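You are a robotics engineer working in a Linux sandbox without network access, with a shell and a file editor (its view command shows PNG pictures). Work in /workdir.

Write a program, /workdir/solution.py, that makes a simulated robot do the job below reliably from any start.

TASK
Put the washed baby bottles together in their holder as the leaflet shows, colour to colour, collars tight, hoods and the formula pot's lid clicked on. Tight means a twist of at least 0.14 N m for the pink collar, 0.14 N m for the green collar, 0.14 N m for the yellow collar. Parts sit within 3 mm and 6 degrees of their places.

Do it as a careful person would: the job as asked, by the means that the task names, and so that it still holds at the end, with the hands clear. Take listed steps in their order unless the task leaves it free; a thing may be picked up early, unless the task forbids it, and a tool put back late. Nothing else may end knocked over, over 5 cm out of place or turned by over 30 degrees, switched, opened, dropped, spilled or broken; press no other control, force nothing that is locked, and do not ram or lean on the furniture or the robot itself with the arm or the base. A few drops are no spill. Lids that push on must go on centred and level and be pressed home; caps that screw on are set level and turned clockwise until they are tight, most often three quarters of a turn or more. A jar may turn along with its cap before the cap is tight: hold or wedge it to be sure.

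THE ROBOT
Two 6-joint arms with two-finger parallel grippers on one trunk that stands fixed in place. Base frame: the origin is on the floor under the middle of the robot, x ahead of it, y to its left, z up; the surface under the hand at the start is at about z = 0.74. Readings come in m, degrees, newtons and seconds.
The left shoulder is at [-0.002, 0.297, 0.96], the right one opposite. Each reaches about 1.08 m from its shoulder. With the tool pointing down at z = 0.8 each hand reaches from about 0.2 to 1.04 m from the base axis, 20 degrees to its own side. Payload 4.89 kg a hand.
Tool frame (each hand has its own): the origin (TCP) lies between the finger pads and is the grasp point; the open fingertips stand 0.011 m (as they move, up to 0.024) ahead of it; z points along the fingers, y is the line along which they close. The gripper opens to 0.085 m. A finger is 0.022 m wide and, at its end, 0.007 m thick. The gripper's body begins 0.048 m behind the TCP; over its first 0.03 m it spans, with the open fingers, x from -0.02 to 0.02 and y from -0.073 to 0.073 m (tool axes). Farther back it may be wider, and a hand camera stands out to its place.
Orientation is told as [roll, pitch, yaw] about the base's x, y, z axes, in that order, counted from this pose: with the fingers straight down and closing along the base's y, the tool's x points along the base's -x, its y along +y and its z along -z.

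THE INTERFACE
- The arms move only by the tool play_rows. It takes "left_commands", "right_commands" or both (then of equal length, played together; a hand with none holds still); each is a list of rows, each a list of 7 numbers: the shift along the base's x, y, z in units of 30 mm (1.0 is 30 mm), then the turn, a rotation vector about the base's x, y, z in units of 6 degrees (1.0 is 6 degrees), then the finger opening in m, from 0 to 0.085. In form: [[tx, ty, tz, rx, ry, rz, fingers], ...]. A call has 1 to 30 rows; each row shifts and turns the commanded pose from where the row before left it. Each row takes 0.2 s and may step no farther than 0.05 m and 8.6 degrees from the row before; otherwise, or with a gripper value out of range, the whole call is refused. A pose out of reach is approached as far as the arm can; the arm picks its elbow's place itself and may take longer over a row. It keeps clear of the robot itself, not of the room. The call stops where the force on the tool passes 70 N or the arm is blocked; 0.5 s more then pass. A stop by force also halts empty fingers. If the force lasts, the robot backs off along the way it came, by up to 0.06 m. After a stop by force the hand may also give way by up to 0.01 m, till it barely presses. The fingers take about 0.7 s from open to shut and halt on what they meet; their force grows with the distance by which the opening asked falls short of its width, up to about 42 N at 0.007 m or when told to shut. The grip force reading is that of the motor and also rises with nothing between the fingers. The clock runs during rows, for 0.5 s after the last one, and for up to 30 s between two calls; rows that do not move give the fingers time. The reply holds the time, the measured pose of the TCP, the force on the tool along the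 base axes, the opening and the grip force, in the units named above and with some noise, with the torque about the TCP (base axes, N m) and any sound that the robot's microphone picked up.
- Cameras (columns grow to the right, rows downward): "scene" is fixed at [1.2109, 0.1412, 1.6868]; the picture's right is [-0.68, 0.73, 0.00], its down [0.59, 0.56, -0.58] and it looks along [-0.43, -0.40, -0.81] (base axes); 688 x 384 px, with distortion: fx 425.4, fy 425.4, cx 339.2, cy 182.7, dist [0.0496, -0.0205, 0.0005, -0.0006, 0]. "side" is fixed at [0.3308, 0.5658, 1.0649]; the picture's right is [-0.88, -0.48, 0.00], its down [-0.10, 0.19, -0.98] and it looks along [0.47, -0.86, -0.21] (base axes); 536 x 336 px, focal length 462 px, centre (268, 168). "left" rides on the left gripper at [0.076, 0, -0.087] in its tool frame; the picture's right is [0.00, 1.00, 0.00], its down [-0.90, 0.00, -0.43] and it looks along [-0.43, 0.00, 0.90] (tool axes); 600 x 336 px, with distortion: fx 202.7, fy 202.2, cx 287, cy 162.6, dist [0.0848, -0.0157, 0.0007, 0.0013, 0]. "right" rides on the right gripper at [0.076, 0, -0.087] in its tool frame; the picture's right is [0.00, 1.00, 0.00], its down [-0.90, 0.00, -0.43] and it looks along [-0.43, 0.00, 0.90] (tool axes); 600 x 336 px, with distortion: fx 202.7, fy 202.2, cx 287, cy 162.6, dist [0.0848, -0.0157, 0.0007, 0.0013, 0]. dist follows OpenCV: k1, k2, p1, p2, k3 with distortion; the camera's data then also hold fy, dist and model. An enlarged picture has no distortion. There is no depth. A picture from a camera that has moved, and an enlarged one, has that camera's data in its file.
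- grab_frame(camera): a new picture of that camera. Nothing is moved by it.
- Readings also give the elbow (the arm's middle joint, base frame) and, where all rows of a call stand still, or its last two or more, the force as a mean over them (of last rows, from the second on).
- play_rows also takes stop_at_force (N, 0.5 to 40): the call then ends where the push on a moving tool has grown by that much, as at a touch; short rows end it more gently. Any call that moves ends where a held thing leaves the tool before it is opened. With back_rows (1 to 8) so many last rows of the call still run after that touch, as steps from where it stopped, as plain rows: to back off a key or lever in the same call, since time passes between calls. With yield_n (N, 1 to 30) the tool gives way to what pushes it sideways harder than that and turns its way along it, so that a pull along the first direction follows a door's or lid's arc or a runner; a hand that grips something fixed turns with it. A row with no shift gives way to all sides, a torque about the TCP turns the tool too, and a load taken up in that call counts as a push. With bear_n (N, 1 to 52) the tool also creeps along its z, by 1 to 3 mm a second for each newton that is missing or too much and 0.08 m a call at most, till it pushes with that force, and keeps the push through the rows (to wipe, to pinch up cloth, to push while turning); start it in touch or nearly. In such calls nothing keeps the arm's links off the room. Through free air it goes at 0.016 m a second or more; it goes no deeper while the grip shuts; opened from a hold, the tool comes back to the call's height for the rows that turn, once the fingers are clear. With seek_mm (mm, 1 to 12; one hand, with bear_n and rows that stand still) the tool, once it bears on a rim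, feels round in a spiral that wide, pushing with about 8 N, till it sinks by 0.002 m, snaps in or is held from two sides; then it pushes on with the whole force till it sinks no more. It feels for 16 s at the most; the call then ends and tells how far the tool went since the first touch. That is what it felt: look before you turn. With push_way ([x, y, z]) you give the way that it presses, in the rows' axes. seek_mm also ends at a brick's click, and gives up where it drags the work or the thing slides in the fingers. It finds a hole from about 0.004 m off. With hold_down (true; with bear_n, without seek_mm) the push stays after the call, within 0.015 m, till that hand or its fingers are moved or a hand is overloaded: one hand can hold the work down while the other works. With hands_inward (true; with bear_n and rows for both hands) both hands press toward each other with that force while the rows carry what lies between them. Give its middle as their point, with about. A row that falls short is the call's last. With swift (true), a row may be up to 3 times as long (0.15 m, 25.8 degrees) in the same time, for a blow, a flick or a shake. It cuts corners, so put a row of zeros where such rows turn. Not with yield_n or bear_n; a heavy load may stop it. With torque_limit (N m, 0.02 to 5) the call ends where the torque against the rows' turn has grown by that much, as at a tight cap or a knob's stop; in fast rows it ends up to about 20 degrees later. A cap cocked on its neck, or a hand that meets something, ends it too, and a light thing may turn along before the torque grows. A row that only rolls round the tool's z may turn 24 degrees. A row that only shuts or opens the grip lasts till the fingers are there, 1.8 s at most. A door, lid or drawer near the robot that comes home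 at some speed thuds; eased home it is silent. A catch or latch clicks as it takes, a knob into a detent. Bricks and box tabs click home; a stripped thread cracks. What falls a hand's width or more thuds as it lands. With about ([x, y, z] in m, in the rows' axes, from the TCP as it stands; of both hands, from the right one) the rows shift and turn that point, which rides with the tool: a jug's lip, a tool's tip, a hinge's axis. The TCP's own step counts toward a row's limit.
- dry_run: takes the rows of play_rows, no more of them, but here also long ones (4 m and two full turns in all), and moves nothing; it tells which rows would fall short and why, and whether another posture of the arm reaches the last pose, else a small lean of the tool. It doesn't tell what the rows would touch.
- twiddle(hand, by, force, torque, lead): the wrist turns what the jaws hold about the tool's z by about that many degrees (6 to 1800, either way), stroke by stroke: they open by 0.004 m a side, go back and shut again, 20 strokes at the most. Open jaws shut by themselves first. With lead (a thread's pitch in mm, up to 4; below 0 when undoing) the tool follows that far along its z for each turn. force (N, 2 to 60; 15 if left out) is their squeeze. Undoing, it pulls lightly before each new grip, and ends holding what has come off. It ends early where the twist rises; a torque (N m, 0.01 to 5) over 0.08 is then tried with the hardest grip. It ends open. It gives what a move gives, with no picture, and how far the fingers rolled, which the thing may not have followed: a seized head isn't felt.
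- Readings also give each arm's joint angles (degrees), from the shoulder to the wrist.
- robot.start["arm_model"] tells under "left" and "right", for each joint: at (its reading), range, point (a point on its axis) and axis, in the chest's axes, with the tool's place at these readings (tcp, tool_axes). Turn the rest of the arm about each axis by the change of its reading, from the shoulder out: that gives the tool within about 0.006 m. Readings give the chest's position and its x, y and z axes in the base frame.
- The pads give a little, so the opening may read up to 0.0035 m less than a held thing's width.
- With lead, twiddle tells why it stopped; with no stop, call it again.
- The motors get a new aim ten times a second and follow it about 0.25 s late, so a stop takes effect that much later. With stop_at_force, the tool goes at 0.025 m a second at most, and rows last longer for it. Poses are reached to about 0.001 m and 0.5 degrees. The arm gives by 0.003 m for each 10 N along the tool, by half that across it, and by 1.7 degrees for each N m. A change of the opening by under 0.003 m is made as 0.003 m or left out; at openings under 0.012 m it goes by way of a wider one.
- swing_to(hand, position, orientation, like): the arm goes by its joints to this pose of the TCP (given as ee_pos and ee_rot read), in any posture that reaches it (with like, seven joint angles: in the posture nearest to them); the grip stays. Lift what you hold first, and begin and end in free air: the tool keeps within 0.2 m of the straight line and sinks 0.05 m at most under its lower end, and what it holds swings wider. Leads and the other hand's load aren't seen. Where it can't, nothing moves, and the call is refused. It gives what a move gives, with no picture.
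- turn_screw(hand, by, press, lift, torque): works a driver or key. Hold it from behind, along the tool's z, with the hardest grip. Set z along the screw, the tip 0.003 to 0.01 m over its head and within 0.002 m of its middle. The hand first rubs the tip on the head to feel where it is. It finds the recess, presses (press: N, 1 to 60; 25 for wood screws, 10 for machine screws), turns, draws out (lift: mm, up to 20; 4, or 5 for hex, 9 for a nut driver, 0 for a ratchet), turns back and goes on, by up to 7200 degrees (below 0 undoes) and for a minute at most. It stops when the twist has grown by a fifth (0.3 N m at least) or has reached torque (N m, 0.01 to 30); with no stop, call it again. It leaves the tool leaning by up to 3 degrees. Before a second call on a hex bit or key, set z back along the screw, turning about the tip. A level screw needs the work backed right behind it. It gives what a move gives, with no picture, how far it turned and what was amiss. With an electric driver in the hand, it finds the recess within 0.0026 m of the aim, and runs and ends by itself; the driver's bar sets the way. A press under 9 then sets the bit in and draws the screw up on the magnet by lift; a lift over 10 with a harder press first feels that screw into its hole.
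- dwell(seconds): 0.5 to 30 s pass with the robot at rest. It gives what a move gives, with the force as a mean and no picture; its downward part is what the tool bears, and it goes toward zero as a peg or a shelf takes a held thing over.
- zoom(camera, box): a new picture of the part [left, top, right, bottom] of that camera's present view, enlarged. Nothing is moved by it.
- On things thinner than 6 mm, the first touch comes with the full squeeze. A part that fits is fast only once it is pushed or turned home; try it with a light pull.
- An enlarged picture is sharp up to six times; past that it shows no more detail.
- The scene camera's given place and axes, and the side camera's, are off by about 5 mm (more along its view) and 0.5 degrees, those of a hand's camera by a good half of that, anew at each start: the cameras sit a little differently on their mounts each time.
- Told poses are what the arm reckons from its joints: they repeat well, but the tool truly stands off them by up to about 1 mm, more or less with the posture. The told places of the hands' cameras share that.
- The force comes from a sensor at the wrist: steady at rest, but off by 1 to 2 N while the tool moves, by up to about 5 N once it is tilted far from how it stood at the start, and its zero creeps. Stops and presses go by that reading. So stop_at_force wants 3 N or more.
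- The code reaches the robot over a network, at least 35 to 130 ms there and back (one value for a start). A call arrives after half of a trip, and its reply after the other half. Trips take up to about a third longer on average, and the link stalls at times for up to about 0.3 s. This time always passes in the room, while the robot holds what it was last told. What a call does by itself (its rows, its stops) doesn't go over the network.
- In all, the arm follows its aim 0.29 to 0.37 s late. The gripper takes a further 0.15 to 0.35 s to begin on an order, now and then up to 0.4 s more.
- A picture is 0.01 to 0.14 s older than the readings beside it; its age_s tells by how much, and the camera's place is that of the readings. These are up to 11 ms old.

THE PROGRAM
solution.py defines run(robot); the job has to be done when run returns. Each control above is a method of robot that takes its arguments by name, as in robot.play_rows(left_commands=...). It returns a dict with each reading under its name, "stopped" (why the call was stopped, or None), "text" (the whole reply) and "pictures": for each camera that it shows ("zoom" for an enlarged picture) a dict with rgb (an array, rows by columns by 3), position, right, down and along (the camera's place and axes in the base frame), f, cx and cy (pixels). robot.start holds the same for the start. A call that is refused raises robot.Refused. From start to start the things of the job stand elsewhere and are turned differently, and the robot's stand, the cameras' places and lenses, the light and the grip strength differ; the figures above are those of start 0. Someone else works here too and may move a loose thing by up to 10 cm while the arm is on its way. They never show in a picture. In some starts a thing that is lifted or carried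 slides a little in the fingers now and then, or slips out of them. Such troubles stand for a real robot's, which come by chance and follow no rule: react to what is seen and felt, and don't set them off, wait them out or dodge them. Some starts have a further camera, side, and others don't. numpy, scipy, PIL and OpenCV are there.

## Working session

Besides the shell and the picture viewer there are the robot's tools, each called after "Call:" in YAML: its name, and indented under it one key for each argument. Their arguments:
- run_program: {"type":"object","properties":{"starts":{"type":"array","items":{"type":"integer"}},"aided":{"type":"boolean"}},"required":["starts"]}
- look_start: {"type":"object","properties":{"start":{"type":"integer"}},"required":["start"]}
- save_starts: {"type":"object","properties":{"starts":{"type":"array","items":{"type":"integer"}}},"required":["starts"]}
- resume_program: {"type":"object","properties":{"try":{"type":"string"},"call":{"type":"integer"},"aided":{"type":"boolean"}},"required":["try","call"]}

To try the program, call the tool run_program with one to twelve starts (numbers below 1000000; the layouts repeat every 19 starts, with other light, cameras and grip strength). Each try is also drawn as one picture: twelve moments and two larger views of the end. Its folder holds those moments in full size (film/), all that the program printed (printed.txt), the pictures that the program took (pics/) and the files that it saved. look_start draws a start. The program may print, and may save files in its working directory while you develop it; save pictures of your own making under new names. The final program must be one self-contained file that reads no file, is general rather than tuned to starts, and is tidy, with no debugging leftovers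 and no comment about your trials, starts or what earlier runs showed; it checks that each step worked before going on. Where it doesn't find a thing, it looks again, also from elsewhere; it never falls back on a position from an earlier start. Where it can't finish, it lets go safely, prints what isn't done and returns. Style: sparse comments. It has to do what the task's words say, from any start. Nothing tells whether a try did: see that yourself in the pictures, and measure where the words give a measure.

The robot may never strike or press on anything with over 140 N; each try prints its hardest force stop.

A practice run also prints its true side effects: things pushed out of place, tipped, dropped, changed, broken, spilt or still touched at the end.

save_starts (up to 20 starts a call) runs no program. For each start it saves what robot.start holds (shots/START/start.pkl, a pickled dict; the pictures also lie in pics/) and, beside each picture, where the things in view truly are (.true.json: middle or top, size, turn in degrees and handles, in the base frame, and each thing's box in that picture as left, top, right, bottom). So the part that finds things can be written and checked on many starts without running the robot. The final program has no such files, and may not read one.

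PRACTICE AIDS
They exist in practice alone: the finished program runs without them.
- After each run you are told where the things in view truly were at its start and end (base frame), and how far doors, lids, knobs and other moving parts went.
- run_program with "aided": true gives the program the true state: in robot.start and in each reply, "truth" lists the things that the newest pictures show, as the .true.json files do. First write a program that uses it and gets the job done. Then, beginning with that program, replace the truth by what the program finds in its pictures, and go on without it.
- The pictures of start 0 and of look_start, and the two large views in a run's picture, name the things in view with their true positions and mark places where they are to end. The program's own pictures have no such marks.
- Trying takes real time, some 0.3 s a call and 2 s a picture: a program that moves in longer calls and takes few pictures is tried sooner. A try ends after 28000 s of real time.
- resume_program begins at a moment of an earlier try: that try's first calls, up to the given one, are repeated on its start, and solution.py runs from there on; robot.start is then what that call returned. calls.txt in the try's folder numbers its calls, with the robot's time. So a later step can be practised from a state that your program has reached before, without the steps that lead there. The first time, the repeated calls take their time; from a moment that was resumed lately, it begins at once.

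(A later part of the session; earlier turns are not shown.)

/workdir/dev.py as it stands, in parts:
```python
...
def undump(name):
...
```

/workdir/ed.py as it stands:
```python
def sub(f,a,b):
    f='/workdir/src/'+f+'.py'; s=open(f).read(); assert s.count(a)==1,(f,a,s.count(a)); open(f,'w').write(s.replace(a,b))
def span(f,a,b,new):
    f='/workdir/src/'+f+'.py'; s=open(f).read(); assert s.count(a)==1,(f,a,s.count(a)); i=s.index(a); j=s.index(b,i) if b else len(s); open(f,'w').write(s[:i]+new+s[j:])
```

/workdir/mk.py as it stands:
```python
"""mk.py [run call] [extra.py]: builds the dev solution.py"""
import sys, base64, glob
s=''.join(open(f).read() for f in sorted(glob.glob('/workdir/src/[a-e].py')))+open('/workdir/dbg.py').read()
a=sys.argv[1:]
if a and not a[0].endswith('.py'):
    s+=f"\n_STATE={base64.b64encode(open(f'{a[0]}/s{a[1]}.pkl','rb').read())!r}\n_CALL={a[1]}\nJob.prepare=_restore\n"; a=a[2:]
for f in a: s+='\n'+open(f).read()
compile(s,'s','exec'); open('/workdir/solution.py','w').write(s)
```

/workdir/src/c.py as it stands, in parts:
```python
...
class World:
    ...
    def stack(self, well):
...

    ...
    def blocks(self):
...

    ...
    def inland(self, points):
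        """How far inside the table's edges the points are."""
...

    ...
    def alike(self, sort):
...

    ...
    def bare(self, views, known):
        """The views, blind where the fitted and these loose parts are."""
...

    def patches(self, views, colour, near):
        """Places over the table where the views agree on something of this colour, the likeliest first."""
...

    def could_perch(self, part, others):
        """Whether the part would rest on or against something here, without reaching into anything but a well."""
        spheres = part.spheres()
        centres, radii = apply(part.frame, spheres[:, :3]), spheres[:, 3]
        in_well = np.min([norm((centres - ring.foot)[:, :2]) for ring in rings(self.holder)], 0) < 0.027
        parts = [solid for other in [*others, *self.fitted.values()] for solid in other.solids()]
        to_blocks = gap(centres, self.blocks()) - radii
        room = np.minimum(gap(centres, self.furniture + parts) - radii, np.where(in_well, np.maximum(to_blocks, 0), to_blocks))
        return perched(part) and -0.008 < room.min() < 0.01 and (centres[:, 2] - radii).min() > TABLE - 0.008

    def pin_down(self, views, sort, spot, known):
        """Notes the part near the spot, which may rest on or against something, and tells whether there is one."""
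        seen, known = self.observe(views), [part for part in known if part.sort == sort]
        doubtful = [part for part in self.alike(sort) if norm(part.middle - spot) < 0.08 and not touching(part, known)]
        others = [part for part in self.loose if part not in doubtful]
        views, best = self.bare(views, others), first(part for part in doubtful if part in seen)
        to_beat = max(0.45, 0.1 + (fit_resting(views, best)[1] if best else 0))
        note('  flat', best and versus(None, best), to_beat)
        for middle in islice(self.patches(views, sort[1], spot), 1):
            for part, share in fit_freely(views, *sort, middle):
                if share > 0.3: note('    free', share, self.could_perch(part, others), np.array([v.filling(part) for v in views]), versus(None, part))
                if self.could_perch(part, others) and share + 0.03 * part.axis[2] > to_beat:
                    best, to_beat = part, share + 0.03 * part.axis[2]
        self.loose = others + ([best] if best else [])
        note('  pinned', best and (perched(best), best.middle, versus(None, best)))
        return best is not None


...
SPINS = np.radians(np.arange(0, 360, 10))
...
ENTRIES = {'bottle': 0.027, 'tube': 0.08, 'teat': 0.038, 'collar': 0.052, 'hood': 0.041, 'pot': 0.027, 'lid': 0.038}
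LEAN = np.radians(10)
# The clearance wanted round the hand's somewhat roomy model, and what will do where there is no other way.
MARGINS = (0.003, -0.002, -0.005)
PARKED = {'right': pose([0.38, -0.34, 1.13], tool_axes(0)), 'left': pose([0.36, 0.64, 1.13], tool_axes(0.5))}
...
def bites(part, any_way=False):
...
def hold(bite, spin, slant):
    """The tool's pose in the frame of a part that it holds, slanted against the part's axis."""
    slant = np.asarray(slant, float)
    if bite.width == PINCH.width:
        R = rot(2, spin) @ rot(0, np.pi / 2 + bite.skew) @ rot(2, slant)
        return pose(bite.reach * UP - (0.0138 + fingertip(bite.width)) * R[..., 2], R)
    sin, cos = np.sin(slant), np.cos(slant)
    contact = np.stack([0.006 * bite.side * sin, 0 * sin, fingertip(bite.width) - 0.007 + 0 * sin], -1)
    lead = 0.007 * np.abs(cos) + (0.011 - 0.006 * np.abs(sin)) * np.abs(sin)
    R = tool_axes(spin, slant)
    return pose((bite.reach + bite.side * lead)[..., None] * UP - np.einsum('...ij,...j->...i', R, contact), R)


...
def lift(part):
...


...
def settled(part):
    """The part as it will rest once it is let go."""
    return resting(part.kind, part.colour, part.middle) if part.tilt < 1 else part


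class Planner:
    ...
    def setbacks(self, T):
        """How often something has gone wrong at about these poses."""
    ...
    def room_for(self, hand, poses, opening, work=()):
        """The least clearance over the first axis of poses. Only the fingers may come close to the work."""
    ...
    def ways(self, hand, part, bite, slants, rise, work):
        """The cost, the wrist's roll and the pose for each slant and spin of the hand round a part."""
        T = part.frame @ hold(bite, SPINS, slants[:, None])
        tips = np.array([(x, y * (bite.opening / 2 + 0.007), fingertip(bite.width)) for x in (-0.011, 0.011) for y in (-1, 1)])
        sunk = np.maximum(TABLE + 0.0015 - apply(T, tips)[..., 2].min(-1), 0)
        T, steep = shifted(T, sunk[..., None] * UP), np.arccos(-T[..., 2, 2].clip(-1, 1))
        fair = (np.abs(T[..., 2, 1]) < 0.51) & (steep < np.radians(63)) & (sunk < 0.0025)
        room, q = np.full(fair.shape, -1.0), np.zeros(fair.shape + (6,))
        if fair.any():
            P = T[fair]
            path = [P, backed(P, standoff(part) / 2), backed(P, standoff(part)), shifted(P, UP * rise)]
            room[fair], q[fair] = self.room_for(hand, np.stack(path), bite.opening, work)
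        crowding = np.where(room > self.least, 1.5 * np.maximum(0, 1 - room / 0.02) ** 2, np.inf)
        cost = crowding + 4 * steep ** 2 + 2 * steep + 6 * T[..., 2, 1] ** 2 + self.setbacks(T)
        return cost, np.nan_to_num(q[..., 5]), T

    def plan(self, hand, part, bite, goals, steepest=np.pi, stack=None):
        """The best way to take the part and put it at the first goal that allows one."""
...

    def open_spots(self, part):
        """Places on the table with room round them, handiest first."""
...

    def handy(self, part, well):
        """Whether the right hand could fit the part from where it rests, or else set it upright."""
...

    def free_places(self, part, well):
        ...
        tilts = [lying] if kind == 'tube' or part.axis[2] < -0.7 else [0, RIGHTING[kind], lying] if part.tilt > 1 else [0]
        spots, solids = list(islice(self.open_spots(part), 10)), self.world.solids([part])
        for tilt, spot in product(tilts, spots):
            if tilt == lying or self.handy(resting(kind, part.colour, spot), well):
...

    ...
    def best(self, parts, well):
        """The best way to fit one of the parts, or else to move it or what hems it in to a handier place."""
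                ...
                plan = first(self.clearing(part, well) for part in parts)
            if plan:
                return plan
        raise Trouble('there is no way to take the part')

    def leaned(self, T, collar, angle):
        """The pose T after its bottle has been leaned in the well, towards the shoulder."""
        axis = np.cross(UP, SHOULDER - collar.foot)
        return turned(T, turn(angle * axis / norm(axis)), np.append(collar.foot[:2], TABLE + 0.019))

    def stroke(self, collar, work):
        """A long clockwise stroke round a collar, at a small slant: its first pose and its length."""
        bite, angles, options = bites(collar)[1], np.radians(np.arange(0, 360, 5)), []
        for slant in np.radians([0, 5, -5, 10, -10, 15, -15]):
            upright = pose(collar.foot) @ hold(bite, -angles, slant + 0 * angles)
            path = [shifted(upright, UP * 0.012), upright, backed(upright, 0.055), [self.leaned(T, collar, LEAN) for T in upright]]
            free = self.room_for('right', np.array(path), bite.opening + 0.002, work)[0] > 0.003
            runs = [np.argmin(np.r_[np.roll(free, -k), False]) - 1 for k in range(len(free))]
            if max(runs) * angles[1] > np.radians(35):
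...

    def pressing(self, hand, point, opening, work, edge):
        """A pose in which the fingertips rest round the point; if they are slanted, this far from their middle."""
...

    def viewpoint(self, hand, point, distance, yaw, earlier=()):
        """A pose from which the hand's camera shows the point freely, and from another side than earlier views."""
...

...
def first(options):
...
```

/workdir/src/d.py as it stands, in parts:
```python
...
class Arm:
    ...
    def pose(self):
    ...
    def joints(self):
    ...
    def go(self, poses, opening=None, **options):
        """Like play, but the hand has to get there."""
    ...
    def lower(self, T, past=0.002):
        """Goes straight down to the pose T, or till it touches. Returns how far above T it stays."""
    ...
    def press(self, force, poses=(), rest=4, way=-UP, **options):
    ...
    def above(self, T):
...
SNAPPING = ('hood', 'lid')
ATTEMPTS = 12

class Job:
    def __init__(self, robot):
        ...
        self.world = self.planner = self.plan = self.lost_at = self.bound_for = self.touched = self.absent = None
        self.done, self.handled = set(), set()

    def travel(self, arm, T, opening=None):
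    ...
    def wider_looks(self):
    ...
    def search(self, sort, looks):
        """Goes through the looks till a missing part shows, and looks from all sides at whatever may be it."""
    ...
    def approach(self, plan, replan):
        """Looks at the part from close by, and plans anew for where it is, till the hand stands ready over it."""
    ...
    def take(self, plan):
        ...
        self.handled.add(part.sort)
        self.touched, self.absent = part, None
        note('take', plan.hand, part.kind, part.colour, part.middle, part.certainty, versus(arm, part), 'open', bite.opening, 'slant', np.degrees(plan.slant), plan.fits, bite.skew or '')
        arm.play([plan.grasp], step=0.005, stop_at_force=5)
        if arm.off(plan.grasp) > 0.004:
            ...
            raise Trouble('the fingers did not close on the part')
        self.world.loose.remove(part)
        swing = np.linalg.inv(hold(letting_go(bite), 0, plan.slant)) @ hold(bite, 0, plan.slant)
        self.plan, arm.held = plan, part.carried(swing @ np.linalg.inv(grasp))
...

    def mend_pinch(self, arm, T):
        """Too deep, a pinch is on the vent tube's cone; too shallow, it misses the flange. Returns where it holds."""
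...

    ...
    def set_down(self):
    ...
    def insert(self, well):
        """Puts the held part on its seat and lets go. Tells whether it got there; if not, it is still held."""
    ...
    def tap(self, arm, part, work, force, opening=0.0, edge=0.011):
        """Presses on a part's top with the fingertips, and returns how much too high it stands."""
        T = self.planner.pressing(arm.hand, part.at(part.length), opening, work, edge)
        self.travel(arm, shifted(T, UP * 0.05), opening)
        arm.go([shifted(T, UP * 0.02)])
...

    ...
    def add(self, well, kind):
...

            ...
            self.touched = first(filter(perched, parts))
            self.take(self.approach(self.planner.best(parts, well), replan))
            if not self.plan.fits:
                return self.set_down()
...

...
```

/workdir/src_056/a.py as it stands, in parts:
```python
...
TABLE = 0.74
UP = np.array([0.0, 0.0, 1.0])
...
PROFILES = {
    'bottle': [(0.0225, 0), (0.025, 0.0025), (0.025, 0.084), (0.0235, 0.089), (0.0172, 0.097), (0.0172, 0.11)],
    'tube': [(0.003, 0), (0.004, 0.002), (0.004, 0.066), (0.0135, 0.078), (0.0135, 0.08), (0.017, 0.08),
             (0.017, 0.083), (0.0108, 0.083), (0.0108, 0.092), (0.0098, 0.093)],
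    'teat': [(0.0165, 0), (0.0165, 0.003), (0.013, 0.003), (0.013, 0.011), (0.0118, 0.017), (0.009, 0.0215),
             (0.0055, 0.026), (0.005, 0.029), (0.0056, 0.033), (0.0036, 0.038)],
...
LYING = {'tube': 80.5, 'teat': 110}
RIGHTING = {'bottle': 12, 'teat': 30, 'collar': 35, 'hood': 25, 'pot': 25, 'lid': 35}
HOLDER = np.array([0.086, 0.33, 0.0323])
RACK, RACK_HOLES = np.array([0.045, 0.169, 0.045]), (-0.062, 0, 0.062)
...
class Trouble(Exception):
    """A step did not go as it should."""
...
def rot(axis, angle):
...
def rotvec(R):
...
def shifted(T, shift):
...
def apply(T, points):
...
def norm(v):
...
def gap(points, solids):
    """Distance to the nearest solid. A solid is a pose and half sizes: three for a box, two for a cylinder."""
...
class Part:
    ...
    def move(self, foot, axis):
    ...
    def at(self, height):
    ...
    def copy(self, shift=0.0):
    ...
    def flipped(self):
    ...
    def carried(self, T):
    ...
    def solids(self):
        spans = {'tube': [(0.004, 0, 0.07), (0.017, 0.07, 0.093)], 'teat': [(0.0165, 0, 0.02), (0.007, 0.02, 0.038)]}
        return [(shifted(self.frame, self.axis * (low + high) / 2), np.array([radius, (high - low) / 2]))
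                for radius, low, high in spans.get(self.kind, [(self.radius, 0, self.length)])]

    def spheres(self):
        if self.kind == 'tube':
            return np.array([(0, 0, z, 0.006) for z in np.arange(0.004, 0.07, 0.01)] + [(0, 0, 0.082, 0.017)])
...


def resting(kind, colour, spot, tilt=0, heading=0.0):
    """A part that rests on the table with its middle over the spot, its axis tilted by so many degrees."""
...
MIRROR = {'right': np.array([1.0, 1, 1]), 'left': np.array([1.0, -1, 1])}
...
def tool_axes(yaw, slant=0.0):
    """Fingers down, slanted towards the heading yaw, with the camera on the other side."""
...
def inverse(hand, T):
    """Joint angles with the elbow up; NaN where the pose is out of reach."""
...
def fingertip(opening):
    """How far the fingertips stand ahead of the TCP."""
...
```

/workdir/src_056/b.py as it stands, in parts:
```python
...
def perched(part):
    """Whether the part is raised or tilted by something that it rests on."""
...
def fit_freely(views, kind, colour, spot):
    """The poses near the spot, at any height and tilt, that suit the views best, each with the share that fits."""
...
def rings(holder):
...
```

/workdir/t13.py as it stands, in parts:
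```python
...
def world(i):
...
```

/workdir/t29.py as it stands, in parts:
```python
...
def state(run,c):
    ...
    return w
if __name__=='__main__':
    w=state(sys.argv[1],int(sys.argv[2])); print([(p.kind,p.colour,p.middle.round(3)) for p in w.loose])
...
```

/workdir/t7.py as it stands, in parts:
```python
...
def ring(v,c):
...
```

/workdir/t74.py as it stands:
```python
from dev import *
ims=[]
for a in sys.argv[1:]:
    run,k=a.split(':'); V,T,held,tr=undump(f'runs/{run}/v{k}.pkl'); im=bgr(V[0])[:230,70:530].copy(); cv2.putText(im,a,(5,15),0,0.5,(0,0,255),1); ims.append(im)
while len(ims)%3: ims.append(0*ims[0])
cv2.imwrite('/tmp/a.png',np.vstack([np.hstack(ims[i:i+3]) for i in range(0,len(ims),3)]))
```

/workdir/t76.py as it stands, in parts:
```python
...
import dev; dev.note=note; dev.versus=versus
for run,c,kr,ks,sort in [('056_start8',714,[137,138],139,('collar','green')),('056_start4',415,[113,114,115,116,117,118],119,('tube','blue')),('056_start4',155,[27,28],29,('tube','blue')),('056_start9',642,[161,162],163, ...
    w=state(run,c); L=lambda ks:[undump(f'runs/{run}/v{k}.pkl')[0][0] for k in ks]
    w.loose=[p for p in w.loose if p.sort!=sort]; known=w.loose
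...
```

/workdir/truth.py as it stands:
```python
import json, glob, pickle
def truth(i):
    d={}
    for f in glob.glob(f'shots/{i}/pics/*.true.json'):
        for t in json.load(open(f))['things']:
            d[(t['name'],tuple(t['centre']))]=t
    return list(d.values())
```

```bash
cd /workdir && cp -r src src_057 && cat > /tmp/e.py <<'E'
from ed import *
sub('a','''    def spheres(self):
''','''    def skin(self):
        """Points all over the part's surface."""
        corners = np.r_[[[0, 0]], PROFILES[self.kind], [[0, self.length]]]
        r, z = np.concatenate([np.linspace(a, b, int(norm(b - a) / 0.004) + 2) for a, b in zip(corners, corners[1:])]).T
        return apply(self.frame @ pose(np.zeros(3), rot(2, np.arange(16) * np.pi / 8)), np.c_[r, 0 * r, z]).reshape(-1, 3)

    def spheres(self):
''')
span('c',"    def could_perch(","    def pin_down(",'''    def could_rest(self, part, others):
        """Whether the part would touch something here without reaching into it."""
        skin, parts = part.skin(), [solid for other in [*others, *self.fitted.values()] for solid in other.solids()]
        in_well = WELL_RADIUS - np.min([norm((skin - ring.foot)[:, :2]) for ring in rings(self.holder)], 0)
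        room = [gap(skin, self.furniture + parts), np.maximum(gap(skin, self.blocks()), in_well), skin[:, 2] - TABLE]
        return -0.008 < np.min(room) < 0.005

''')
sub('c',"self.could_perch(part, others), np","self.could_rest(part, others), perched(part), np")
sub('c',"if self.could_perch(part, others) and","if self.could_rest(part, others) and")
sub('a',"HOLDER = np.array([0.086, 0.33, 0.0323])","HOLDER, WELL_RADIUS = np.array([0.086, 0.33, 0.0323]), 0.027")
sub('c','''    return resting(part.kind, part.colour, part.middle) if part.tilt < 1 else part
''','''    spot = part.foot + rot(2, part.heading)[:, 0] * part.radius * (np.cos(part.tilt) - 1)
    return resting(part.kind, part.colour, spot) if part.tilt < 1.2 else part
''')
sub('c','''        sunk = np.maximum(TABLE + 0.0015 - apply(T, tips)[..., 2].min(-1), 0)
''','''        tips = apply(T, tips)
        floor = TABLE + HOLDER[2] * (gap(tips * [1, 1, 0] + TABLE * UP, self.world.blocks()[-1:]) < 0)
        sunk = np.maximum(floor + 0.0015 - tips[..., 2], 0).max(-1)
''')
span('c',"    def open_spots(","    def handy(",'''    def openness(self, spots, part):
        """How much room there is at these places on the table, and how handy they are."""
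        spots = spots * [1, 1, 0] + UP * (TABLE + 0.01)
        room = np.minimum(gap(spots, self.world.solids([part])), 0.6 * self.world.inland(spots))
        return room, np.minimum(room, 0.09) - 0.08 * norm(spots[:, :2] - [0.58, -0.15])

    def open_spots(self, part):
        """Places on the table with room round them, handiest first."""
        x, y = np.meshgrid(np.arange(0.36, 0.92, 0.02), np.arange(-0.5, 0.2, 0.02))
        spots = np.c_[x.ravel(), y.ravel(), np.full(x.size, TABLE)]
        room, merit = self.openness(spots, part)
        merit[room < 0.045] = -np.inf
        while np.isfinite(merit.max()):
            spot = spots[np.argmax(merit)]
            merit[norm(spots - spot) < 0.05] = -np.inf
            yield spot

''')
sub('c','''        spots, solids = list(islice(self.open_spots(part), 10)), self.world.solids([part])
''','''        if kind == 'lid' and part.axis[2] < -0.7:
            tilts.insert(0, LID_FLIP)
        spots, solids = list(islice(self.open_spots(part), 10)), self.world.solids([part])
''')
sub('c',"LEAN = np.radians(10)\n","LEAN, DRAG = np.radians(10), 0.04\n")
sub('a',"RIGHTING = {'bottle': 12, 'teat': 30, 'collar': 35, 'hood': 25, 'pot': 25, 'lid': 35}\n","RIGHTING, LID_FLIP = {'bottle': 12, 'teat': 30, 'collar': 35, 'hood': 25, 'pot': 25, 'lid': 35}, 62\n")
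sub('c','''            if plan:
                return plan
        raise Trouble('there is no way to take the part')
''','''            if plan:
                return plan
        return None

    def dragging(self, part):
        """How shut fingers can drag the part by its top towards open table: the hand, its pose and the shift."""
        skin, solids, shifts = part.skin(), self.world.solids([part]), DRAG * rot(2, SPINS[::3])[:, :, 0]
        merit = self.openness(part.middle + 2 * shifts, part)[1]
        merit += np.minimum(gap(skin + shifts[:, None], solids).min(1) - min(gap(skin, solids).min(), 0), 0) * 10
        for k, share, hand in product(np.argsort(-merit)[:4], (0.5, 0.7, 0.3), MIRROR):
            near = norm((skin - part.at(share * part.length))[:, :2]) < 0.011
            top = np.append(part.at(share * part.length)[:2], skin[near, 2].max())
            T = self.pressing(hand, top - 0.1 * shifts[k], 0.0, [part], 60, shifts[k])
            if T is not None:
                return hand, T, shifts[k]
        raise Trouble('there is no way to get at the part')
''')
span('c',"    def pressing(","    def viewpoint(",'''    def pressing(self, hand, point, opening, work, steepest=20, shift=0.0, edge=0.011):
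        """A pose in which the fingertips rest round the point; if they are slanted, this far from their middle."""
        slants, spins = (a.ravel() for a in np.meshgrid(np.radians(np.arange(-steepest, steepest + 1, 4)), SPINS))
        R = tool_axes(spins, slants)
        tips = np.c_[edge * np.sign(slants.round(3)), 0 * slants, 0 * slants + fingertip(opening)]
        T = pose(point - np.einsum('nij,nj->ni', R, tips), R)
        room, q = self.room_for(hand, np.stack([T, shifted(T, UP * 0.05), shifted(T, shift)]), opening, work)
        cost = np.where(room > 0.003, 20 * np.abs(slants) + np.abs(q[:, 5] - self.joints(hand)[5]) / 6, np.inf)
        return T[np.argmin(cost + self.setbacks(T))] if np.isfinite(cost.min()) else None

''')
sub('d','''part.at(part.length), opening, work, edge)
''','''part.at(part.length), opening, work, edge=edge)
        if T is None:
            raise Trouble('there is no room to press the part')
''')
sub('d','''    def mend_pinch(''','''    def drag(self, part):
        hand, T, shift = self.planner.dragging(part)
        arm, self.touched = self.arms[hand], part
        note('drag', hand, part.kind, part.middle, shift, np.degrees(np.arccos(-T[2, 2])), versus(arm, part))
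        self.travel(arm, shifted(T, UP * 0.05), 0.0)
        arm.lower(T, 0.006)
        arm.press(4)
        note('  on top', arm.above(T))
        arm.press(4, [shifted(arm.pose, shift)], step=0.005, rest=1)
        note('  dragged', 1000 * (arm.pose - T)[:3, 3], arm.readings['stopped'])
        arm.go([shifted(arm.pose, UP * 0.05)], step=0.02)
        self.world.loose.remove(part)
        self.lost_at = part.middle + shift
        self.search(part.sort, self.wider_looks())

    def mend_pinch(''')
sub('d','''        self.touched, self.absent = part, None
''','''        self.touched, self.absent = part, None
        self.misses.append(part.middle)
''')
sub('d','''        self.world.loose.remove(part)
        swing =''','''        self.misses.pop()
        self.world.loose.remove(part)
        swing =''')
sub('d',"        self.done, self.handled = set(), set()","        self.done, self.handled, self.misses = set(), set(), []")
sub('d','''            self.take(self.approach(self.planner.best(parts, well), replan))
''','''            plan = self.planner.best(parts, well)
            if plan is None or sum(norm(spot - plan.part.middle) < 0.02 for spot in self.misses) > 1:
                self.misses.clear()
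                return self.drag(plan.part if plan else parts[0])
            self.take(self.approach(plan, replan))
''')
sub('d',"ATTEMPTS = 12","ATTEMPTS = 16")
E
PYTHONPATH=.:$PYTHONPATH python /tmp/e.py; cat > t77.py <<'E'
from t29 import *
def note(*a): print(*[x.round(3) if isinstance(x,np.ndarray) else x for x in a])
def versus(a,p): return (p.middle.round(3),round(np.degrees(p.tilt)))
import dev; dev.note=lambda *a:None; dev.versus=versus
def planner(w):
    Q={h:inverse(h,PARKED[h]) for h in MIRROR}; return Planner(w,lambda h:Q[h])
def show(w,p,well):
    pl=planner(w); t=time.time(); b=pl.best([p],well)
    print(' ',p.kind,p.middle,round(np.degrees(p.tilt)),round(np.degrees(p.heading)),'best',b and (b.hand,round(np.degrees(b.slant)),b.bite[:3],pl.least,round(np.degrees(b.goal.tilt))),round(time.time()-t))
    try: h,T,s=pl.dragging(p); print('   drag',h,T[:3,3],round(np.degrees(np.arccos(-T[2,2]))),s)
    except Trouble as e: print('   ',e)
if __name__=='__main__':
  for run,c,ks,sort,well in [('057_start12',158,41,('bottle','yellow'),'yellow'),('057_start15',380,73,('teat','amber'),'yellow'),('057_start11',718,181,('teat','amber'),'yellow'),('057_start11',760,218,('teat','amber'),'yellow'),('056_start9',642,163,('tube','blue'),'yellow'),('056_start4',415,119,('tube','blue'),'yellow'),('056_start8',714,139,('collar','green'),'green')]:
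    w=state(run,c); L=lambda ks:[undump(f'runs/{run}/v{k}.pkl')[0][0] for k in ks]
    w.loose=[p for p in w.loose if p.sort!=sort]; known=w.loose
    V=L(range(ks,ks+4)); spot=V[0].eye+0.24*V[0].axes[:,2]
    spot=next(w.patches(w.bare(V,known),sort[1],spot),spot)
    print(run,c,w.pin_down(V,sort,spot,known))
    for p in w.alike(sort): show(w,p,well)
  for run,c,kind,well in [('057_start7',450,'tube','yellow'),('057_start7',520,'tube','yellow'),('057_start5',1184,'pot','purple'),('057_start15',935,'lid','purple')]:
    w=state(run,c); print(run,c)
    for p in w.loose:
        if p.kind==kind:
            if kind=='lid' and p.axis[2]>0: q=p.flipped(); p.move(q.foot,q.axis)
            show(w,p,well)
E
python t77.py
```

```text
057_start12 158 False
057_start15 380 True
  teat [ 0.6357 -0.1236  0.7899] 148 -129 best None 1
   drag right [ 0.6362 -0.1236  0.8412] 32 [-0.04  0.    0.  ]
057_start11 718 True
  teat [ 0.6876 -0.141   0.76  ] 75 13 best ('right', -80, (0.005, 0.026, np.float64(0.053000000000000005)), 0.003, 30) 1
   drag right [ 0.6896 -0.1375  0.7952] 0 [-0.02   -0.0346  0.    ]
057_start11 760 True
  teat [ 0.8022 -0.1928  0.8783] 111 35 best ('right', 110, (0.005, 0.026, np.float64(0.053000000000000005)), 0.003, 110) 5
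   drag right [ 0.8062 -0.1928  0.9237] 0 [-0.04  0.    0.  ]
056_start9 642 True
  tube [ 0.6383 -0.3045  0.7776] 116 72 best ('right', -110, (0.028, 0.008, 0.021), -0.002, 80) 0
   drag right [ 0.6418 -0.3025  0.81  ] 0 [-0.0346 -0.02    0.    ]
056_start4 415 False
056_start8 714 False
057_start7 450
  tube [1.0784 0.0769 0.7511] 81 90 best ('left', 0, (0.0815, 0.003, 0.018), -0.002, 80) 0
   drag left [1.07   0.0943 0.7947] 44 [0.   0.04 0.  ]
057_start7 520
  tube [1.088  0.0664 0.7505] 81 57 best None 0
    there is no way to get at the part
057_start5 1184
  pot [ 0.4893 -0.5631  0.7654] 90 -136 best None 0
   drag right [ 0.4913 -0.5542  0.814 ] 52 [-0.02    0.0346  0.    ]
057_start15 935
  lid [ 0.52  -0.12   0.767] 90 -45 best ('right', -65, (0.002, 0.054, 0.074), 0.003, 35) 1
   drag right [ 0.52   -0.124   0.8182] 0 [0.   0.04 0.  ]
```

```bash
cd /workdir && cat > /tmp/p.py <<'E'
from t77 import *
w=state('057_start12',158); V=[undump(f'runs/057_start12/v{k}.pkl')[0][0] for k in range(41,45)]
w.loose=[p for p in w.loose if p.sort!=('bottle','yellow')]
B=w.bare(V,w.loose); spot=next(w.patches(B,'yellow',np.array([.66,-.19,.76]))); print(spot,list(w.fitted))
for p,sh in fit_freely(B,'bottle','yellow',spot):
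    skin=p.skin(); in_well = WELL_RADIUS - np.min([norm((skin - ring.foot)[:, :2]) for ring in rings(w.holder)], 0)
    print(round(sh,2),p.middle,np.degrees(p.tilt).round(),np.maximum(gap(skin,w.blocks()),in_well).min(),skin[:,2].min(),[gap(skin,q.solids()).min().round(4) for q in w.fitted.values()])
w=state('057_start7',450); print(w.holder[:3,3],w.rack[:3,3],np.degrees(rotvec(w.rack[:3,:3])),[T[:3,3] for T,h in w.furniture[-2:]],[(p.kind,p.middle) for p in w.loose if p.middle[0]>0.95])
E
PYTHONPATH=.:$PYTHONPATH python /tmp/p.py;  python t74.py 057_start7:108 057_start7:111 057_start7:113 057_start12:41 057_start12:42 057_start12:44
```

```text
[ 0.66  -0.19   0.765] [('bottle', 'pink'), ('bottle', 'green')]
0.51 [ 0.6574 -0.175   0.8062] 36.0 -0.0031098145846098005 0.7484205700675091 [np.float64(0.0693), np.float64(-0.0106)]
0.33 [ 0.6575 -0.1776  0.8028] 138.0 -0.0025736948887815254 0.7502771592782208 [np.float64(0.0645), np.float64(-0.0154)]
0.51 [ 0.6574 -0.175   0.8062] 36.0 -0.0030923489489904712 0.7484316427153442 [np.float64(0.0693), np.float64(-0.0106)]
0.33 [ 0.6575 -0.1776  0.8028] 138.0 -0.0026657205552812827 0.7503277456055413 [np.float64(0.0645), np.float64(-0.0155)]
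0.19 [ 0.6577 -0.1812  0.8136] 75.0 0.003561325665560215 0.7758613256655602 [np.float64(0.0641), np.float64(-0.0158)]
0.25 [ 0.6575 -0.1764  0.8026] 131.0 -0.0025323286780304342 0.753696584483232 [np.float64(0.0604), np.float64(-0.0195)]
[ 0.9083 -0.155   0.74  ] [1.0125 0.095  0.74  ] [0. 0. 0.] [array([ 1.1666, -0.1537,  0.69  ]), array([1.1642, 0.3838, 0.69  ])] [('lid', array([ 1.0978, -0.4438,  0.7465])), ('hood', array([ 1.0094, -0.2074,  0.763 ])), ('tube', array([1.0784, 0.0769, 0.7511]))]
```

View /tmp/a.png

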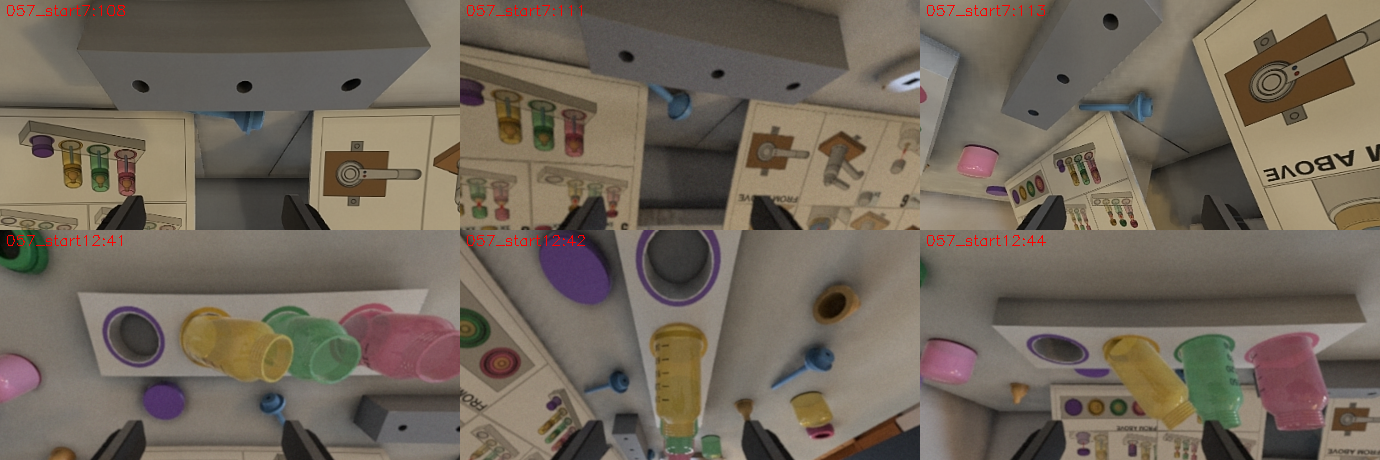

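```bash
cd /workdir && cat > /tmp/p.py <<'E'
from t77 import *
w=state('057_start7',450); p=[p for p in w.loose if p.kind=='tube'][0]; w.loose.remove(p)
def marg(q):
    pl=planner(w); out=''
    for pl.least,c in zip(MARGINS,'ABC'):
        for b,n in zip(bites(q,True),'fssFp1122'):
            if any(np.isfinite(pl.ways(h,q,b,b.slants,lift(q),[q])[0]).any() for h in MIRROR): out+=c+n; break
        if out and out[-1] not in '12': break
    return out or '.'
for dx in (-0.024,-0.016,-0.008,0,0.01):
    print(dx,' '.join(f'{marg(p.copy([dx,dy,0])):6}' for dy in (-0.08,-0.04,-0.02,0,0.02,0.04,0.06,0.08)))
print('swing about tip')
for a in (-30,-15,0,10,20,30): print(a,marg(p.carried(pose(p.foot,rot(2,np.radians(a)))@pose(-p.foot))))
print('swing about flange')
c=p.at(0.0815)
for a in (-40,-30,-20,-10,10,20,30): print(a,marg(p.carried(pose(c,rot(2,np.radians(a)))@pose(-c))))
E
PYTHONPATH=.:$PYTHONPATH python /tmp/p.py; ls -d runs/*start{7,102,121} 2>/dev/null; grep -h "\[1.0.* 0.751\]\|\[1.0.* 0.752\]" -A2 runs/0[2-5]*_start{7,102,121}/log.txt | cut -c1-150; cat runs/*_start{102,121}/printed.txt
```

```text
-0.024 .      .      .      .      .      .      .      B2C2  
-0.016 .      .      .      C2     C1     C1     C1     B2C1  
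-0.008 .      .      .      .      B2C2   B1C1   B1C1   Bp    
0 .      B2C2   B2C1   B2C1   B2C1   B2C1   A2B2C1 A1B1C1
0.01 .      .      B2C2   B1C1   B1C1   Bp     Bp     A2Bp  
swing about tip
-30 .
-15 .
0 B2C1
10 C2
20 .
30 .
swing about flange
-40 .
-30 C1
-20 B2C1
-10 B2C1
10 C2
20 C2
30 .
runs/024_start7
runs/025_start7
runs/030_start7
runs/031_start7
runs/033_start7
runs/034_start7
runs/035_start102
runs/037_start7
runs/041_start121
runs/057_start7
224/v40 take left tube blue [1.08 0.077 0.751] 0.8522 err [0.2, 0.9, 0.5] tilt 81/80 open 0.018 slant 0 False 0.3491
229/v40   width 0.0032 21.3
232/v41   in hand 0.7568 0.4891 [-1.11 -7.24 4.45] prior err [4.9, 0.8, 5.6] tilt 81/70 fit err [3.8, -6.5, 10.0] tilt 80/70
--
455/v108 take left tube blue [1.08 0.077 0.752] 0.9049 err [-0.7, 1.1, 0.5] tilt 81/80 open 0.018 slant 0 False 0.3491
460/v108   pinch -0.003
465/v108   pinch -0.003
The bottles and the pot are put together.
At the green well: the part is not where it was.
The bottles and the pot are put together.grep: runs/0[2-5]*_start102/log.txt: No such file or directory
grep: runs/0[2-5]*_start121/log.txt: No such file or directory
```

```bash
cd /workdir && cat > /tmp/e.py <<'E'
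from ed import *
sub('c','''        R = rot(2, spin) @ rot(0, np.pi / 2 + bite.skew) @ rot(2, slant)
        return pose(bite.reach * UP - (0.0138 + fingertip(bite.width)) * R[..., 2], R)
''','''        R = rot(2, spin) @ rot(0, np.pi / 2 + bite.skew) @ rot(2, slant)
        rim = bite.reach * UP + 0.0138 * rot(2, spin)[..., 1]
        return pose(rim - fingertip(bite.width) * R[..., 2], R)
''')
sub('a',"""        spans = {'tube': [(0.004, 0, 0.07), (0.017, 0.07, 0.093)], 'teat': [(0.0165, 0, 0.02), (0.007, 0.02, 0.038)]}
""","""        spans = {'tube': [(0.004, 0, 0.07), (0.017, 0.07, 0.093)], 'teat': [(0.0165, 0, 0.02), (0.007, 0.02, 0.038)],
                 'bottle': [(0.025, 0, 0.093), (0.019, 0.093, 0.11)]}
""")
sub('c',"return -0.008 < np.min(room) < 0.005","return -0.009 < np.min(room) < 0.005")
E
PYTHONPATH=.:$PYTHONPATH python /tmp/e.py; python t77.py | head -3; python t13.py 7 2 3; cat > x9.py <<'E'
def _work(self):
    part = max(self.world.alike(('tube', 'blue')), key=lambda p: p.middle[0])
    replan = lambda p: self.planner.best([p], 'pink')
    try:
        self.take(self.approach(replan(part), replan)); self.set_down(); print('moved')
    except Trouble as t: print(t)
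Job.work = _work
E
python mk.py x9.py
```

```text
057_start12 158 True
  bottle [ 0.6574 -0.175   0.8062] 36 91 best ('right', 20, (0.054, 0.05, 0.07), 0.003, 0) 1
   drag right [ 0.6614 -0.175   0.8746] 0 [-0.04  0.    0.  ]
7 8s <hood r25> [bo r20/70] bo5 [bo r-25/70] [tu r-105/54] ~ [tu l0/18k] te10 te2 co10 s65 co5 s160 [co r-25/68] ho15 ho5 [li r40/74]
2 8s bo15 [tu r0/18] te2 s155 [po r30/70]
3 9s [tu l180/18] [tu r-85/54] te10 s150 ho2 [po r-20/70] li10
```

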